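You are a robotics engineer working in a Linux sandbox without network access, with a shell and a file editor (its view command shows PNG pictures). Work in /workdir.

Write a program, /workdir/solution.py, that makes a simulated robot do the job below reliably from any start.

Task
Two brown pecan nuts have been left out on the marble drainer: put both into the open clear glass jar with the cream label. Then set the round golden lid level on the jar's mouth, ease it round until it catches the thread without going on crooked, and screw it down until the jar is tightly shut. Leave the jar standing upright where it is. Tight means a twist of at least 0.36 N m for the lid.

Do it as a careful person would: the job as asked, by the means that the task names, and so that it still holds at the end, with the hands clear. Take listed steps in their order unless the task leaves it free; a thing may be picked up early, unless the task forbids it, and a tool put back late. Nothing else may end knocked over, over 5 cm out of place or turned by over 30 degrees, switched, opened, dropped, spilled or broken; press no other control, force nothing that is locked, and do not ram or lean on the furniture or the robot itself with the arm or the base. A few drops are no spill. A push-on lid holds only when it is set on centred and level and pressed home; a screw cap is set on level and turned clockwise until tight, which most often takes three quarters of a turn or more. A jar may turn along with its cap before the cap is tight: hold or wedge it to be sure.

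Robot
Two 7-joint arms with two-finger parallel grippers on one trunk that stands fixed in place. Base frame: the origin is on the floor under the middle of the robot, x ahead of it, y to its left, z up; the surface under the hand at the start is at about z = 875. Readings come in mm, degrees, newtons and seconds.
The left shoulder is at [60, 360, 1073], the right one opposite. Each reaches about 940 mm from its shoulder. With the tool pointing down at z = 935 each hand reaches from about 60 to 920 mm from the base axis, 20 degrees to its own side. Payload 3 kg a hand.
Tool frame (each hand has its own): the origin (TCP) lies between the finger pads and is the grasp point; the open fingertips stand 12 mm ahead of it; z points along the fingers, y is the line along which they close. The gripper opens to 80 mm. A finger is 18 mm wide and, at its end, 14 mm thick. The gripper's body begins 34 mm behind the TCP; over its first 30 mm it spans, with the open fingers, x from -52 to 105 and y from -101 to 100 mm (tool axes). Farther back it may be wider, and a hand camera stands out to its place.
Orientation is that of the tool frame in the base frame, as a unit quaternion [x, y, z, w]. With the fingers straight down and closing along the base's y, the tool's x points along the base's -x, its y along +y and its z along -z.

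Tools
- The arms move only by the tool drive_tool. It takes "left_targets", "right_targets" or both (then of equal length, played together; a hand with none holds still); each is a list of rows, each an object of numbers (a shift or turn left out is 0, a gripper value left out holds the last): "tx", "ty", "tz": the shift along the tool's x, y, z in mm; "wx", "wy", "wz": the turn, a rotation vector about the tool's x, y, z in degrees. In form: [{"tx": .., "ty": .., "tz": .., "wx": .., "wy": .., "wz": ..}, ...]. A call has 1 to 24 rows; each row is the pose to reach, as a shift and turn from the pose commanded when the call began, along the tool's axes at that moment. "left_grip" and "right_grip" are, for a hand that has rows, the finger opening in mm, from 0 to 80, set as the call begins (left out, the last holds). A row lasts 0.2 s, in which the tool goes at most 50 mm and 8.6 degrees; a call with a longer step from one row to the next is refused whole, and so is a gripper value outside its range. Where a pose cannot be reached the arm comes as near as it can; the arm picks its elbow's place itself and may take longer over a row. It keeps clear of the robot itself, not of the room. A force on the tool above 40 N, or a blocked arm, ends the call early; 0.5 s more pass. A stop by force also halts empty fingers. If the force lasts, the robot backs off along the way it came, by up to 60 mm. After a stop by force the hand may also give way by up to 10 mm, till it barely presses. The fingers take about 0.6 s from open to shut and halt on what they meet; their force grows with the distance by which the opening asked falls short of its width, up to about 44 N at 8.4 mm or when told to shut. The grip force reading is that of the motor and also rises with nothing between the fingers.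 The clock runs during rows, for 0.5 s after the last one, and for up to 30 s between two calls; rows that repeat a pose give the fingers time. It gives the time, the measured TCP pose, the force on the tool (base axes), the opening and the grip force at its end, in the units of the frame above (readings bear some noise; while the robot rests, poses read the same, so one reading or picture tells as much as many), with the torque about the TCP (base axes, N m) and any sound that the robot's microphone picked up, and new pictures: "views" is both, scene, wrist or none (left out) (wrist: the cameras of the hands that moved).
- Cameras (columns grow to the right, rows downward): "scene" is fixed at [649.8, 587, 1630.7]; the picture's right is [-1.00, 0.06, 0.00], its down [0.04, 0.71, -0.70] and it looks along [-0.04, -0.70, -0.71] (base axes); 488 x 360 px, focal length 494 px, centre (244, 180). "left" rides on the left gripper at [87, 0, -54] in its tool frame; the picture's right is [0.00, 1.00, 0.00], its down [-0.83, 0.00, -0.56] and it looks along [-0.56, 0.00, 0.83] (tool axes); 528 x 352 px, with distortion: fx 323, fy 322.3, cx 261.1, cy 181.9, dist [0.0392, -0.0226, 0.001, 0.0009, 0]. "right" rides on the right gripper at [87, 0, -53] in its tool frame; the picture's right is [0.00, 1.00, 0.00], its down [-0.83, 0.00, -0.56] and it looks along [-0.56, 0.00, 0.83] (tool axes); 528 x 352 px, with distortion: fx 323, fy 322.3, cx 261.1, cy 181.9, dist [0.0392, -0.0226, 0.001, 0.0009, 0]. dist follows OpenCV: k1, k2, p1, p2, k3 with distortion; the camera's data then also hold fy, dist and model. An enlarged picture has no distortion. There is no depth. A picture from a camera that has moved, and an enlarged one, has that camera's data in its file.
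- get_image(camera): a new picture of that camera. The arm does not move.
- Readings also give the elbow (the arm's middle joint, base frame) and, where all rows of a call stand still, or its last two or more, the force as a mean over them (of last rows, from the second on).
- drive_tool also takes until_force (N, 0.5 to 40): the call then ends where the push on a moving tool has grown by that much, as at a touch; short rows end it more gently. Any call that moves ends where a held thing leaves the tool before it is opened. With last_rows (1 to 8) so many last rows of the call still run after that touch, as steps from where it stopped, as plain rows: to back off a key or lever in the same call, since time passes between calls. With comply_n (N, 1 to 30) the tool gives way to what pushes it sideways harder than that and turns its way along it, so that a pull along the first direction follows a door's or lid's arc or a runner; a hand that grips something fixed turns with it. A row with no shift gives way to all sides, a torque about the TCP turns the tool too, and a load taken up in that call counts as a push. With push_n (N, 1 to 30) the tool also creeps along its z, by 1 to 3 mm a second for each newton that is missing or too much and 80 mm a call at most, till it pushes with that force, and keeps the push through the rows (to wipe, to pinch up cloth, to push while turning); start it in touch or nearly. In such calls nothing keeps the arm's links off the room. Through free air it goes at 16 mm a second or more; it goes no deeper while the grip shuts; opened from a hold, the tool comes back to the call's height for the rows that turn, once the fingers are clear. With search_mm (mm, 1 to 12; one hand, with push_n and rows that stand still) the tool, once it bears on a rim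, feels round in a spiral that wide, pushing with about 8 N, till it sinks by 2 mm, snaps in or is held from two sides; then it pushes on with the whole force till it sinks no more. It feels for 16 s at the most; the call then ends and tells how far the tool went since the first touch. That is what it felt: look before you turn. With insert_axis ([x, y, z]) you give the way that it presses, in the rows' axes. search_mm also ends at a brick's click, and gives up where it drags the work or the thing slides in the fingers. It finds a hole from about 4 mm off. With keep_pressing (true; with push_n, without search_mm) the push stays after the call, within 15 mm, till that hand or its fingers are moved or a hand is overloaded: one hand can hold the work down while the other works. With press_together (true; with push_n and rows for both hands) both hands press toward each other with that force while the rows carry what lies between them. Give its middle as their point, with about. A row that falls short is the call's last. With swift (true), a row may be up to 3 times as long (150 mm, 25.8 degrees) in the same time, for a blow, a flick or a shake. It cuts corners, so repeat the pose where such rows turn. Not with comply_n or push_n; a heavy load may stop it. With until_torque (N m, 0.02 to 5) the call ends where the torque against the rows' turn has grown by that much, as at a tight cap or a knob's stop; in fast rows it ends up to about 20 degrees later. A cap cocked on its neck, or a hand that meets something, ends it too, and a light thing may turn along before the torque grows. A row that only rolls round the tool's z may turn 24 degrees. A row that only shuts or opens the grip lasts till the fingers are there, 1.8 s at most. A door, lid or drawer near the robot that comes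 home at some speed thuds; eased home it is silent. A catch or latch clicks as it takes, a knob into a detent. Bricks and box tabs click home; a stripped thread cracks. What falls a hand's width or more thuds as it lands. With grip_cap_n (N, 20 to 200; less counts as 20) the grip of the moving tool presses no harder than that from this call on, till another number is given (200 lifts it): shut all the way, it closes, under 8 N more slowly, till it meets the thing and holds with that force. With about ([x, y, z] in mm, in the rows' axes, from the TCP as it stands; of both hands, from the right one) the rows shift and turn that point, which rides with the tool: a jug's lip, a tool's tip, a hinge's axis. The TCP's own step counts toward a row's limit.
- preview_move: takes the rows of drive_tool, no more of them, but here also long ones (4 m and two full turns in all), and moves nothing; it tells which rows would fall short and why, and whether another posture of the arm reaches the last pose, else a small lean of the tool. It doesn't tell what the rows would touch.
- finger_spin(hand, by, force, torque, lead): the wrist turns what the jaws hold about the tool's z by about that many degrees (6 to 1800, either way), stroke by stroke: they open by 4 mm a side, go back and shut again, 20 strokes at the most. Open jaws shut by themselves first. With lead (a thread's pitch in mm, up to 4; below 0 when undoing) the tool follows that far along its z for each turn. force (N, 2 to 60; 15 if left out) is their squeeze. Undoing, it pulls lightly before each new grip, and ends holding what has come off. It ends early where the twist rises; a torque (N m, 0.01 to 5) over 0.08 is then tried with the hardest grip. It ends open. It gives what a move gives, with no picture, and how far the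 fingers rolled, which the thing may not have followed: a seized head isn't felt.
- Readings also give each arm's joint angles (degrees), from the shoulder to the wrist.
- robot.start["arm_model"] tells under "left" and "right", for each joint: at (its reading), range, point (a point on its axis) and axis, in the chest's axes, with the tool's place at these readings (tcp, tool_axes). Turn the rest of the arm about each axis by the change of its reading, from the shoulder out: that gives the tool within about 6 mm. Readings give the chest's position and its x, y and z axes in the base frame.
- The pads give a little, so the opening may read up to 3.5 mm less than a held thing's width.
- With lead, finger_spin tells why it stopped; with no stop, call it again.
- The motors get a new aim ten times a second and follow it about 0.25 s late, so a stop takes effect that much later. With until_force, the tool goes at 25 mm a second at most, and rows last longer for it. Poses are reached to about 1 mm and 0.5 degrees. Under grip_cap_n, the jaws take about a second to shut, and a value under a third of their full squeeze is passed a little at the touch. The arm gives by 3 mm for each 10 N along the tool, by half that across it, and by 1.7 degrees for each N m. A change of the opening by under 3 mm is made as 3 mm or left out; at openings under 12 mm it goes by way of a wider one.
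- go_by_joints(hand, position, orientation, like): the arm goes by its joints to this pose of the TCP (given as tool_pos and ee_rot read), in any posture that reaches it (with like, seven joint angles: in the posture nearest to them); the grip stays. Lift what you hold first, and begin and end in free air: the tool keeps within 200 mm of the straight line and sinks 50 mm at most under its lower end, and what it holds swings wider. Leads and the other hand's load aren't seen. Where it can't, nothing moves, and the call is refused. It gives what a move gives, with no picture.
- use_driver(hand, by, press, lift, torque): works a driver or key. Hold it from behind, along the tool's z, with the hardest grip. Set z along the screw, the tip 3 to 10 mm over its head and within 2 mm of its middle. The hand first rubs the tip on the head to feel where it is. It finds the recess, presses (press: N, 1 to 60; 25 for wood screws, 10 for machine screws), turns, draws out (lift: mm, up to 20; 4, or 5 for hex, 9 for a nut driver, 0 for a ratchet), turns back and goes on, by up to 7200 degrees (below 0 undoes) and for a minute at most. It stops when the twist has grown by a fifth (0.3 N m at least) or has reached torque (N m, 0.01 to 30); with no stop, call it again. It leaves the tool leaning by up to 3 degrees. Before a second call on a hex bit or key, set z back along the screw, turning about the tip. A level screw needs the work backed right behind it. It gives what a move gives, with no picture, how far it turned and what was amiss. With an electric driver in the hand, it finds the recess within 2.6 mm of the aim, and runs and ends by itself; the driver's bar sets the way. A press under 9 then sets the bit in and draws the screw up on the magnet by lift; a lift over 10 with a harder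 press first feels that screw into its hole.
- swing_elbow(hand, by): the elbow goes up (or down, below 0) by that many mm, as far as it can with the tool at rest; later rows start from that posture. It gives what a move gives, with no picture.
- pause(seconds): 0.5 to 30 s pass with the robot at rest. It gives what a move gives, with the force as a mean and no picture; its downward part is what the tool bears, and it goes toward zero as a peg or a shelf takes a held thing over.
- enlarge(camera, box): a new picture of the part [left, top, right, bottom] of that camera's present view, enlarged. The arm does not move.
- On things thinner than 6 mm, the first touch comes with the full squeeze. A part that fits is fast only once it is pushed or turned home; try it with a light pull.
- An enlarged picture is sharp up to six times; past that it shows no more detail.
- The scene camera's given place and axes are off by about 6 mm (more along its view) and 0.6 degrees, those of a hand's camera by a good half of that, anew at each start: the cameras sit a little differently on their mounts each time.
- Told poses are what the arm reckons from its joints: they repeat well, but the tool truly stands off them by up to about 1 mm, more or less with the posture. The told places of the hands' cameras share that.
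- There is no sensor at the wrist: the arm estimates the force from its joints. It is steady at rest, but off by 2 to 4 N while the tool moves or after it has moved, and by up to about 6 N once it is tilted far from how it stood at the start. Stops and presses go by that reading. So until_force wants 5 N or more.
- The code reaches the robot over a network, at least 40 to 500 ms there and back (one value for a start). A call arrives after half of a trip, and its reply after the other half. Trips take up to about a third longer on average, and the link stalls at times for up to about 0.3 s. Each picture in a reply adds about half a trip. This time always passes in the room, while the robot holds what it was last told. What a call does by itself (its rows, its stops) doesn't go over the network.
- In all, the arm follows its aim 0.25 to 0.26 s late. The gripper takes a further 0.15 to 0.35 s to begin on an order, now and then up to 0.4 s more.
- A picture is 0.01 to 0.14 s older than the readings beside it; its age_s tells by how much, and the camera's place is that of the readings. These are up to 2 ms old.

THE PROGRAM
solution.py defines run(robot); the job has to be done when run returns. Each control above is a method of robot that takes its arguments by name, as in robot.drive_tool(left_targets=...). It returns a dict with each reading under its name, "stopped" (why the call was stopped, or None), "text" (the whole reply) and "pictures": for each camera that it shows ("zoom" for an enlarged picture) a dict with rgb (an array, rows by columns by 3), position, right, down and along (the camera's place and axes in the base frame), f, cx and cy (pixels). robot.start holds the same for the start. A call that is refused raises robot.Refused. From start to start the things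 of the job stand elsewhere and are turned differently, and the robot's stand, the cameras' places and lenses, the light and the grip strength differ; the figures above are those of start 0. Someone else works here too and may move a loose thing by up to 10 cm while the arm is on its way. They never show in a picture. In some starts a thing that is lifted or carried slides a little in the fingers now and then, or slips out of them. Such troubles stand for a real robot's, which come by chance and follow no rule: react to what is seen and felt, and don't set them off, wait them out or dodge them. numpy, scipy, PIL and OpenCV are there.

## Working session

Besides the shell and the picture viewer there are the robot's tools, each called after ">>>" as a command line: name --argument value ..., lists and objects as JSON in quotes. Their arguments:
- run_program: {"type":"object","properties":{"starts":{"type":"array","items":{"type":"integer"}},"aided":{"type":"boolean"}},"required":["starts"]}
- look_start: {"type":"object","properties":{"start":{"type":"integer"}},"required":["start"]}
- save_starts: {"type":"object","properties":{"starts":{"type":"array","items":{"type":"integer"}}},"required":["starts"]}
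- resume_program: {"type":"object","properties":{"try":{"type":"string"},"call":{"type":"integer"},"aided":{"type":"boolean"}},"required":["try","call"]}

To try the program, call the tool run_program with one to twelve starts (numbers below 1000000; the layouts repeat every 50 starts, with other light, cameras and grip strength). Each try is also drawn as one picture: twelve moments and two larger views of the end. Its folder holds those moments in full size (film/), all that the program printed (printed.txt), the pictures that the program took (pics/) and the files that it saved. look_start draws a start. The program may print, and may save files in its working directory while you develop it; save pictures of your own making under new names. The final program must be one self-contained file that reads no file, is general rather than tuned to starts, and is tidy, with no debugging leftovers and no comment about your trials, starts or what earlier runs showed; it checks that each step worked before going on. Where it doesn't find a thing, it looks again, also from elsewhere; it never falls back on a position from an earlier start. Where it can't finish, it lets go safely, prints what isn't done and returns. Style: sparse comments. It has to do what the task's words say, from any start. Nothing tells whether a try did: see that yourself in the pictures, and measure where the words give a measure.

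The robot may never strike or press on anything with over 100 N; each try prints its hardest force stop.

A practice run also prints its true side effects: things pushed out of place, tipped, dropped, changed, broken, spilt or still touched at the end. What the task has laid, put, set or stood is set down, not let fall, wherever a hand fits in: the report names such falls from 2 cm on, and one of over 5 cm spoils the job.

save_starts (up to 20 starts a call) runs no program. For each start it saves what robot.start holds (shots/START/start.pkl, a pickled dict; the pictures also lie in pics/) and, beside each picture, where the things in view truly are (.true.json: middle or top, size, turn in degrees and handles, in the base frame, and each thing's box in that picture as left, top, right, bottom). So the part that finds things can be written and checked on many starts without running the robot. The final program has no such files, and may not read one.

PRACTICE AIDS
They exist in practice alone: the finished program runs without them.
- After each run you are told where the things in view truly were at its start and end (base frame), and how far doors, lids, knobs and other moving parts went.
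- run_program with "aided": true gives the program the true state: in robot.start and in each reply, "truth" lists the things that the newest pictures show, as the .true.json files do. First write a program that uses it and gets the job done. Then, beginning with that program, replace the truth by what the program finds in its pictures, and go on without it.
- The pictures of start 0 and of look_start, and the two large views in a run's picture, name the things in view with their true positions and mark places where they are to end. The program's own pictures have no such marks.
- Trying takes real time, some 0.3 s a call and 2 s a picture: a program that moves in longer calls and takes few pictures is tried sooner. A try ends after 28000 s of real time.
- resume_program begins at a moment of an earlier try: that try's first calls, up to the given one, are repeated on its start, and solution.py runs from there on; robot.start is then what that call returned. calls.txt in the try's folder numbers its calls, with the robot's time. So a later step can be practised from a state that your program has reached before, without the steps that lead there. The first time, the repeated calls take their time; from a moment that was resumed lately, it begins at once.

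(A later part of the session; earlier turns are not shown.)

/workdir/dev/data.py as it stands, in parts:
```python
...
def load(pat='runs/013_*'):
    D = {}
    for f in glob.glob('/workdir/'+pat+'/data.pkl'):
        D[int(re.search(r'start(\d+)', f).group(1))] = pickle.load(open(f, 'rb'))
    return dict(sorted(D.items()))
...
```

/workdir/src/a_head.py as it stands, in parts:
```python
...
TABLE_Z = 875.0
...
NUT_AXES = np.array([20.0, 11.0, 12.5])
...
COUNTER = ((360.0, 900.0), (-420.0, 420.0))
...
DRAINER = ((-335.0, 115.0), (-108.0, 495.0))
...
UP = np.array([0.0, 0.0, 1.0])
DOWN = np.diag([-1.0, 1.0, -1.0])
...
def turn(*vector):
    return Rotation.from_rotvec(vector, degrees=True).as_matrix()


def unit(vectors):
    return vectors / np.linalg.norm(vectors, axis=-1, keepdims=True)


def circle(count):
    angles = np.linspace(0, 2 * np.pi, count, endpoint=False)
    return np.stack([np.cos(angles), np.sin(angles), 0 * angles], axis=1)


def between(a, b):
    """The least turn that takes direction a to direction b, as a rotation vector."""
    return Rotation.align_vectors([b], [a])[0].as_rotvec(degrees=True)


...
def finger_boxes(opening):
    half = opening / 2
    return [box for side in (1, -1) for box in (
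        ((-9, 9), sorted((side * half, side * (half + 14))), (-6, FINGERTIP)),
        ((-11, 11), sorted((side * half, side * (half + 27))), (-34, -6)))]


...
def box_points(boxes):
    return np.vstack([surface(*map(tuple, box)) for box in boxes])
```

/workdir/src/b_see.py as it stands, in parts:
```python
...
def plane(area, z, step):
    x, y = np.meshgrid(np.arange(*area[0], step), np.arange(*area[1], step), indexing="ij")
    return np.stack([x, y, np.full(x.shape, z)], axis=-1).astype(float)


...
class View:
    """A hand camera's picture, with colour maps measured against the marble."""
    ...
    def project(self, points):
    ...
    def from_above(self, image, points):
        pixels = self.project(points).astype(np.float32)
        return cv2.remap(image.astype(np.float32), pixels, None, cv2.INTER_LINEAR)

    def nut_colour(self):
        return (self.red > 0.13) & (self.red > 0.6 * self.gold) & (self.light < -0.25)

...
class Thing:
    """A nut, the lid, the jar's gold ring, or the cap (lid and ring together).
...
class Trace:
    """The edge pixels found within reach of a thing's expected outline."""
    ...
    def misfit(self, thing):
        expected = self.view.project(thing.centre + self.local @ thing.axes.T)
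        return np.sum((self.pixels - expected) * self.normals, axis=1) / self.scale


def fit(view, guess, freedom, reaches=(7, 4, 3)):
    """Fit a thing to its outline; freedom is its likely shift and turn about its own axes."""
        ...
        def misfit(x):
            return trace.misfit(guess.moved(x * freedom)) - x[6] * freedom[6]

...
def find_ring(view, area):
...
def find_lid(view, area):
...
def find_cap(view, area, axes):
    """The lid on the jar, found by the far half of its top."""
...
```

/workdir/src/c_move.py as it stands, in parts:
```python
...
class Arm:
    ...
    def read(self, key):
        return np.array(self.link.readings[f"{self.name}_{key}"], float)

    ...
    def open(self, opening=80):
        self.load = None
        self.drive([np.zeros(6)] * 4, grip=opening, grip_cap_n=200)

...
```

```bash
cd /workdir && cat > dev/offline.py <<'E'
import pickle, glob, re, sys, numpy as np
src = ''.join(open(f).read() for f in sorted(glob.glob('/workdir/src/*.py')))
exec(compile(src, 'sol', 'exec'))
np.set_printoptions(suppress=True, precision=1, linewidth=220)
def frames(run):
    L = pickle.load(open(f'/workdir/runs/{run}/data.pkl', 'rb'))
    mounts = {}
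    for e in L:
        if 'mount' in e: mounts[e['hand']] = e['mount']
        e['mount'] = mounts.get(e['hand'], np.zeros(6))
    return {e['n']: e for e in L}
def view_of(e):
    pos, axes = np.array(e['pos']), Rotation.from_quat(e['rot']).as_matrix()
    boxes = finger_boxes(round(e['width']))
    return View(e['pic'], e['mount'], [pos + box_points(boxes[i:i+2]) @ axes.T for i in (0, 2)])
def truth(e, name): return [t for t in e['truth'] or [] if t['name'] == name]
E
python3 - <<'E'
exec(open('/workdir/dev/offline.py').read())
F=frames('017_start4'); e=F[23]; v=view_of(e)
area=np.array(DRAINER)+e['corner'][:2,None]
step=1.5
points = plane(area, TABLE_Z + NUT_AXES[2], step)
colour = (v.from_above(v.nut_colour(), points) > 0.5).astype(np.uint8)
count, labels = cv2.connectedComponents(cv2.morphologyEx(colour, cv2.MORPH_OPEN, np.ones((3, 3))))
for l in range(1,count):
    b=points[labels==l]; print(b.mean(0), len(b)*step**2, unit(v.position-b.mean(0))[2])
t=truth(e,'pecan nut'); print(t)
n=fit(v,Thing('nut',np.array([771.6,71,887.5]),turn(0,0,61)),[4,4,.5,0,0,15]); print(n.centre,n.yaw,n.seen)
F=frames('017_start19')
for k in (100,104,107,110,116,119):
    e=F[k]; v=view_of(e); c=find_cap(v,COUNTER,np.eye(3)); r=find_ring(v,COUNTER)
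    print(k, c and (c.centre,c.seen), r and (r.centre, r.seen), [t['centre'] for t in truth(e,'lid')])
for run in ('017_start2','017_start3','017_start4','017_start19'):
    F=frames(run); ks=sorted(F)
    for i,k in enumerate(ks):
        if F[k].get('load')=='lid' and F[ks[i-1]].get('load')!='lid':
            e0,e1=F[ks[i-1]],F[k]
            lid0=find_lid(view_of(e0),COUNTER); print(run,'near', lid0.centre-truth(e0,'lid')[0]['centre'], 'yaw', Rotation.from_quat(e0['rot']).as_matrix()[:2,0])
            A=Rotation.from_quat(e1['rot']).as_matrix(); p=np.array(e1['pos'])
            g=Thing('lid',p+A@np.array([0,0,7.5]),A@DOWN)
            for fr in ([3,1,3,1,4,0],[3,1,.3,.3,.3,0]):
                l=fit(view_of(e1),g,fr); print('   held',(l.centre-p)@A, between(UP,l.normal), 'true',(np.array(truth(e1,'lid')[0]['centre'])-p)@A, l.seen)
E
```

```text
[774.3  75.3 887.5] 1278.0 0.41675815962731083
[{'name': 'pecan nut', 'centre': [621.0, -247.0, 887.0], 'size': [40.0, 22.0, 25.0], 'yaw': 57.0, 'tilt': 0, 'foot_top_z': [875.0, 900.0]}, {'name': 'pecan nut', 'centre': [773.0, 71.0, 887.0], 'size': [40.0, 22.0, 25.0], 'yaw': 56.0, 'tilt': 0, 'foot_top_z': [875.0, 900.0]}]
[772.   71.2 887.2] 62.62721208079118 0.9027777777777778
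100 None None [[460.0, -45.0, 986.0]]
104 (array([459.8, -44.5, 981.8]), np.float64(0.6666666666666666)) None [[460.0, -45.0, 986.0]]
107 (array([457.4, -44.1, 981.8]), np.float64(0.7083333333333334)) None [[460.0, -45.0, 986.0]]
110 None None [[460.0, -45.0, 986.0]]
116 (array([459.5, -44.3, 981.8]), np.float64(0.7222222222222222)) None [[460.0, -45.0, 986.0]]
119 (array([457.6, -44. , 981.7]), np.float64(0.7083333333333334)) None [[460.0, -45.0, 986.0]]
017_start2 near [ 0.6 -0.3 -0.1] yaw [-0.9  0.5]
   held [-0.9  0.4  6.9] [0.3 0.3 0. ] true [1.  0.2 7. ] 0.3194444444444444
   held [-1.5  0.4  7.5] [0.2 0.1 0. ] true [1.  0.2 7. ] 0.3194444444444444
017_start3 near [0.6 0.6 0.2] yaw [-1.  -0.3]
   held [-0.7  0.7  7.2] [ 0.  -0.9  0. ] true [0.9 0.1 7.2] 0.3194444444444444
   held [-0.7  0.7  7.5] [0.1 0.  0. ] true [0.9 0.1 7.2] 0.3333333333333333
017_start4 near [ 0.9 -0.4  0.1] yaw [-0.5 -0.9]
   held [-0.6 -1.1  7.6] [ 0.  -0.4  0. ] true [ 0.4 -0.3  7.2] 0.3194444444444444
   held [-0.4 -1.1  7.5] [-0.3 -0.2  0. ] true [ 0.4 -0.3  7.2] 0.3194444444444444
017_start19 near [-0.2  1.2  0.2] yaw [ 0.9 -0.5]
   held [1.1 0.4 7.9] [-0.2 -0.7  0. ] true [ 1.5 -0.4  9. ] 0.3055555555555556
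   held [1.3 0.4 7.5] [-0.2 -0.2  0. ] true [ 1.5 -0.4  9. ] 0.3055555555555556
```

```bash
cd /workdir && python3 - <<'E'
exec(open('/workdir/dev/offline.py').read())
for run in ('017_start2','017_start3','017_start4','017_start19'):
    F=frames(run); ks=sorted(F)
    for i,k in enumerate(ks):
        if F[k].get('load')=='lid' and F[ks[i-1]].get('load')!='lid':
            for e in (F[ks[i-2]],F[ks[i-1]]):
                v=view_of(e); lid=find_lid(v,COUNTER)
                tr=Trace(v,lid,3); m=tr.misfit(lid); foot=tr.local[:,2]<0
                print(run,e['n'],'mean misfit',m.mean().round(2),'foot',m[foot].mean().round(2),'top',m[~foot].mean().round(2), 'sd', m.std().round(2), lid.centre-truth(e,'lid')[0]['centre'])
F=frames('017_start2'); e=F[[k for k in sorted(F) if F[k].get('load')=='lid'][0]]
v=view_of(e); A=Rotation.from_quat(e['rot']).as_matrix(); p=np.array(e['pos'])
l=fit(v,Thing('lid',p+A@np.array([0,0,7.5]),A@DOWN),[3,1,3,1,4,0])
im=cv2.resize(e['pic']['rgb'],None,fx=3,fy=3,interpolation=cv2.INTER_CUBIC)
for z in (-7.5,7.5):
    for q in v.project(l.centre+(34*circle(72)+[0,0,z])@l.axes.T): cv2.circle(im,tuple(((q+.5)*3-.5).round().astype(int)),2,(0,255,0) if z<0 else (0,255,255),-1)
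cv2.imwrite('/tmp/a.png',im[...,::-1])
E
```

```text
017_start2 59 mean misfit -0.49 foot -0.47 top -0.5 sd 0.4 [ 0.3 -0.6  0.3]
017_start2 62 mean misfit -0.49 foot -0.47 top -0.51 sd 0.23 [ 0.6 -0.3 -0.1]
017_start3 61 mean misfit -0.48 foot -0.54 top -0.44 sd 0.27 [0.1 0.8 0.3]
017_start3 64 mean misfit -0.31 foot -0.28 top -0.33 sd 0.14 [0.6 0.6 0.2]
017_start4 63 mean misfit -0.56 foot -0.65 top -0.52 sd 0.34 [-0.  -0.3  0.2]
017_start4 66 mean misfit -0.52 foot -0.52 top -0.52 sd 0.18 [ 0.9 -0.4  0.1]
017_start19 60 mean misfit -0.69 foot -0.93 top -0.52 sd 0.56 [0.2 1.8 0.2]
017_start19 63 mean misfit -0.62 foot -0.59 top -0.64 sd 0.45 [-0.2  1.2  0.2]
```

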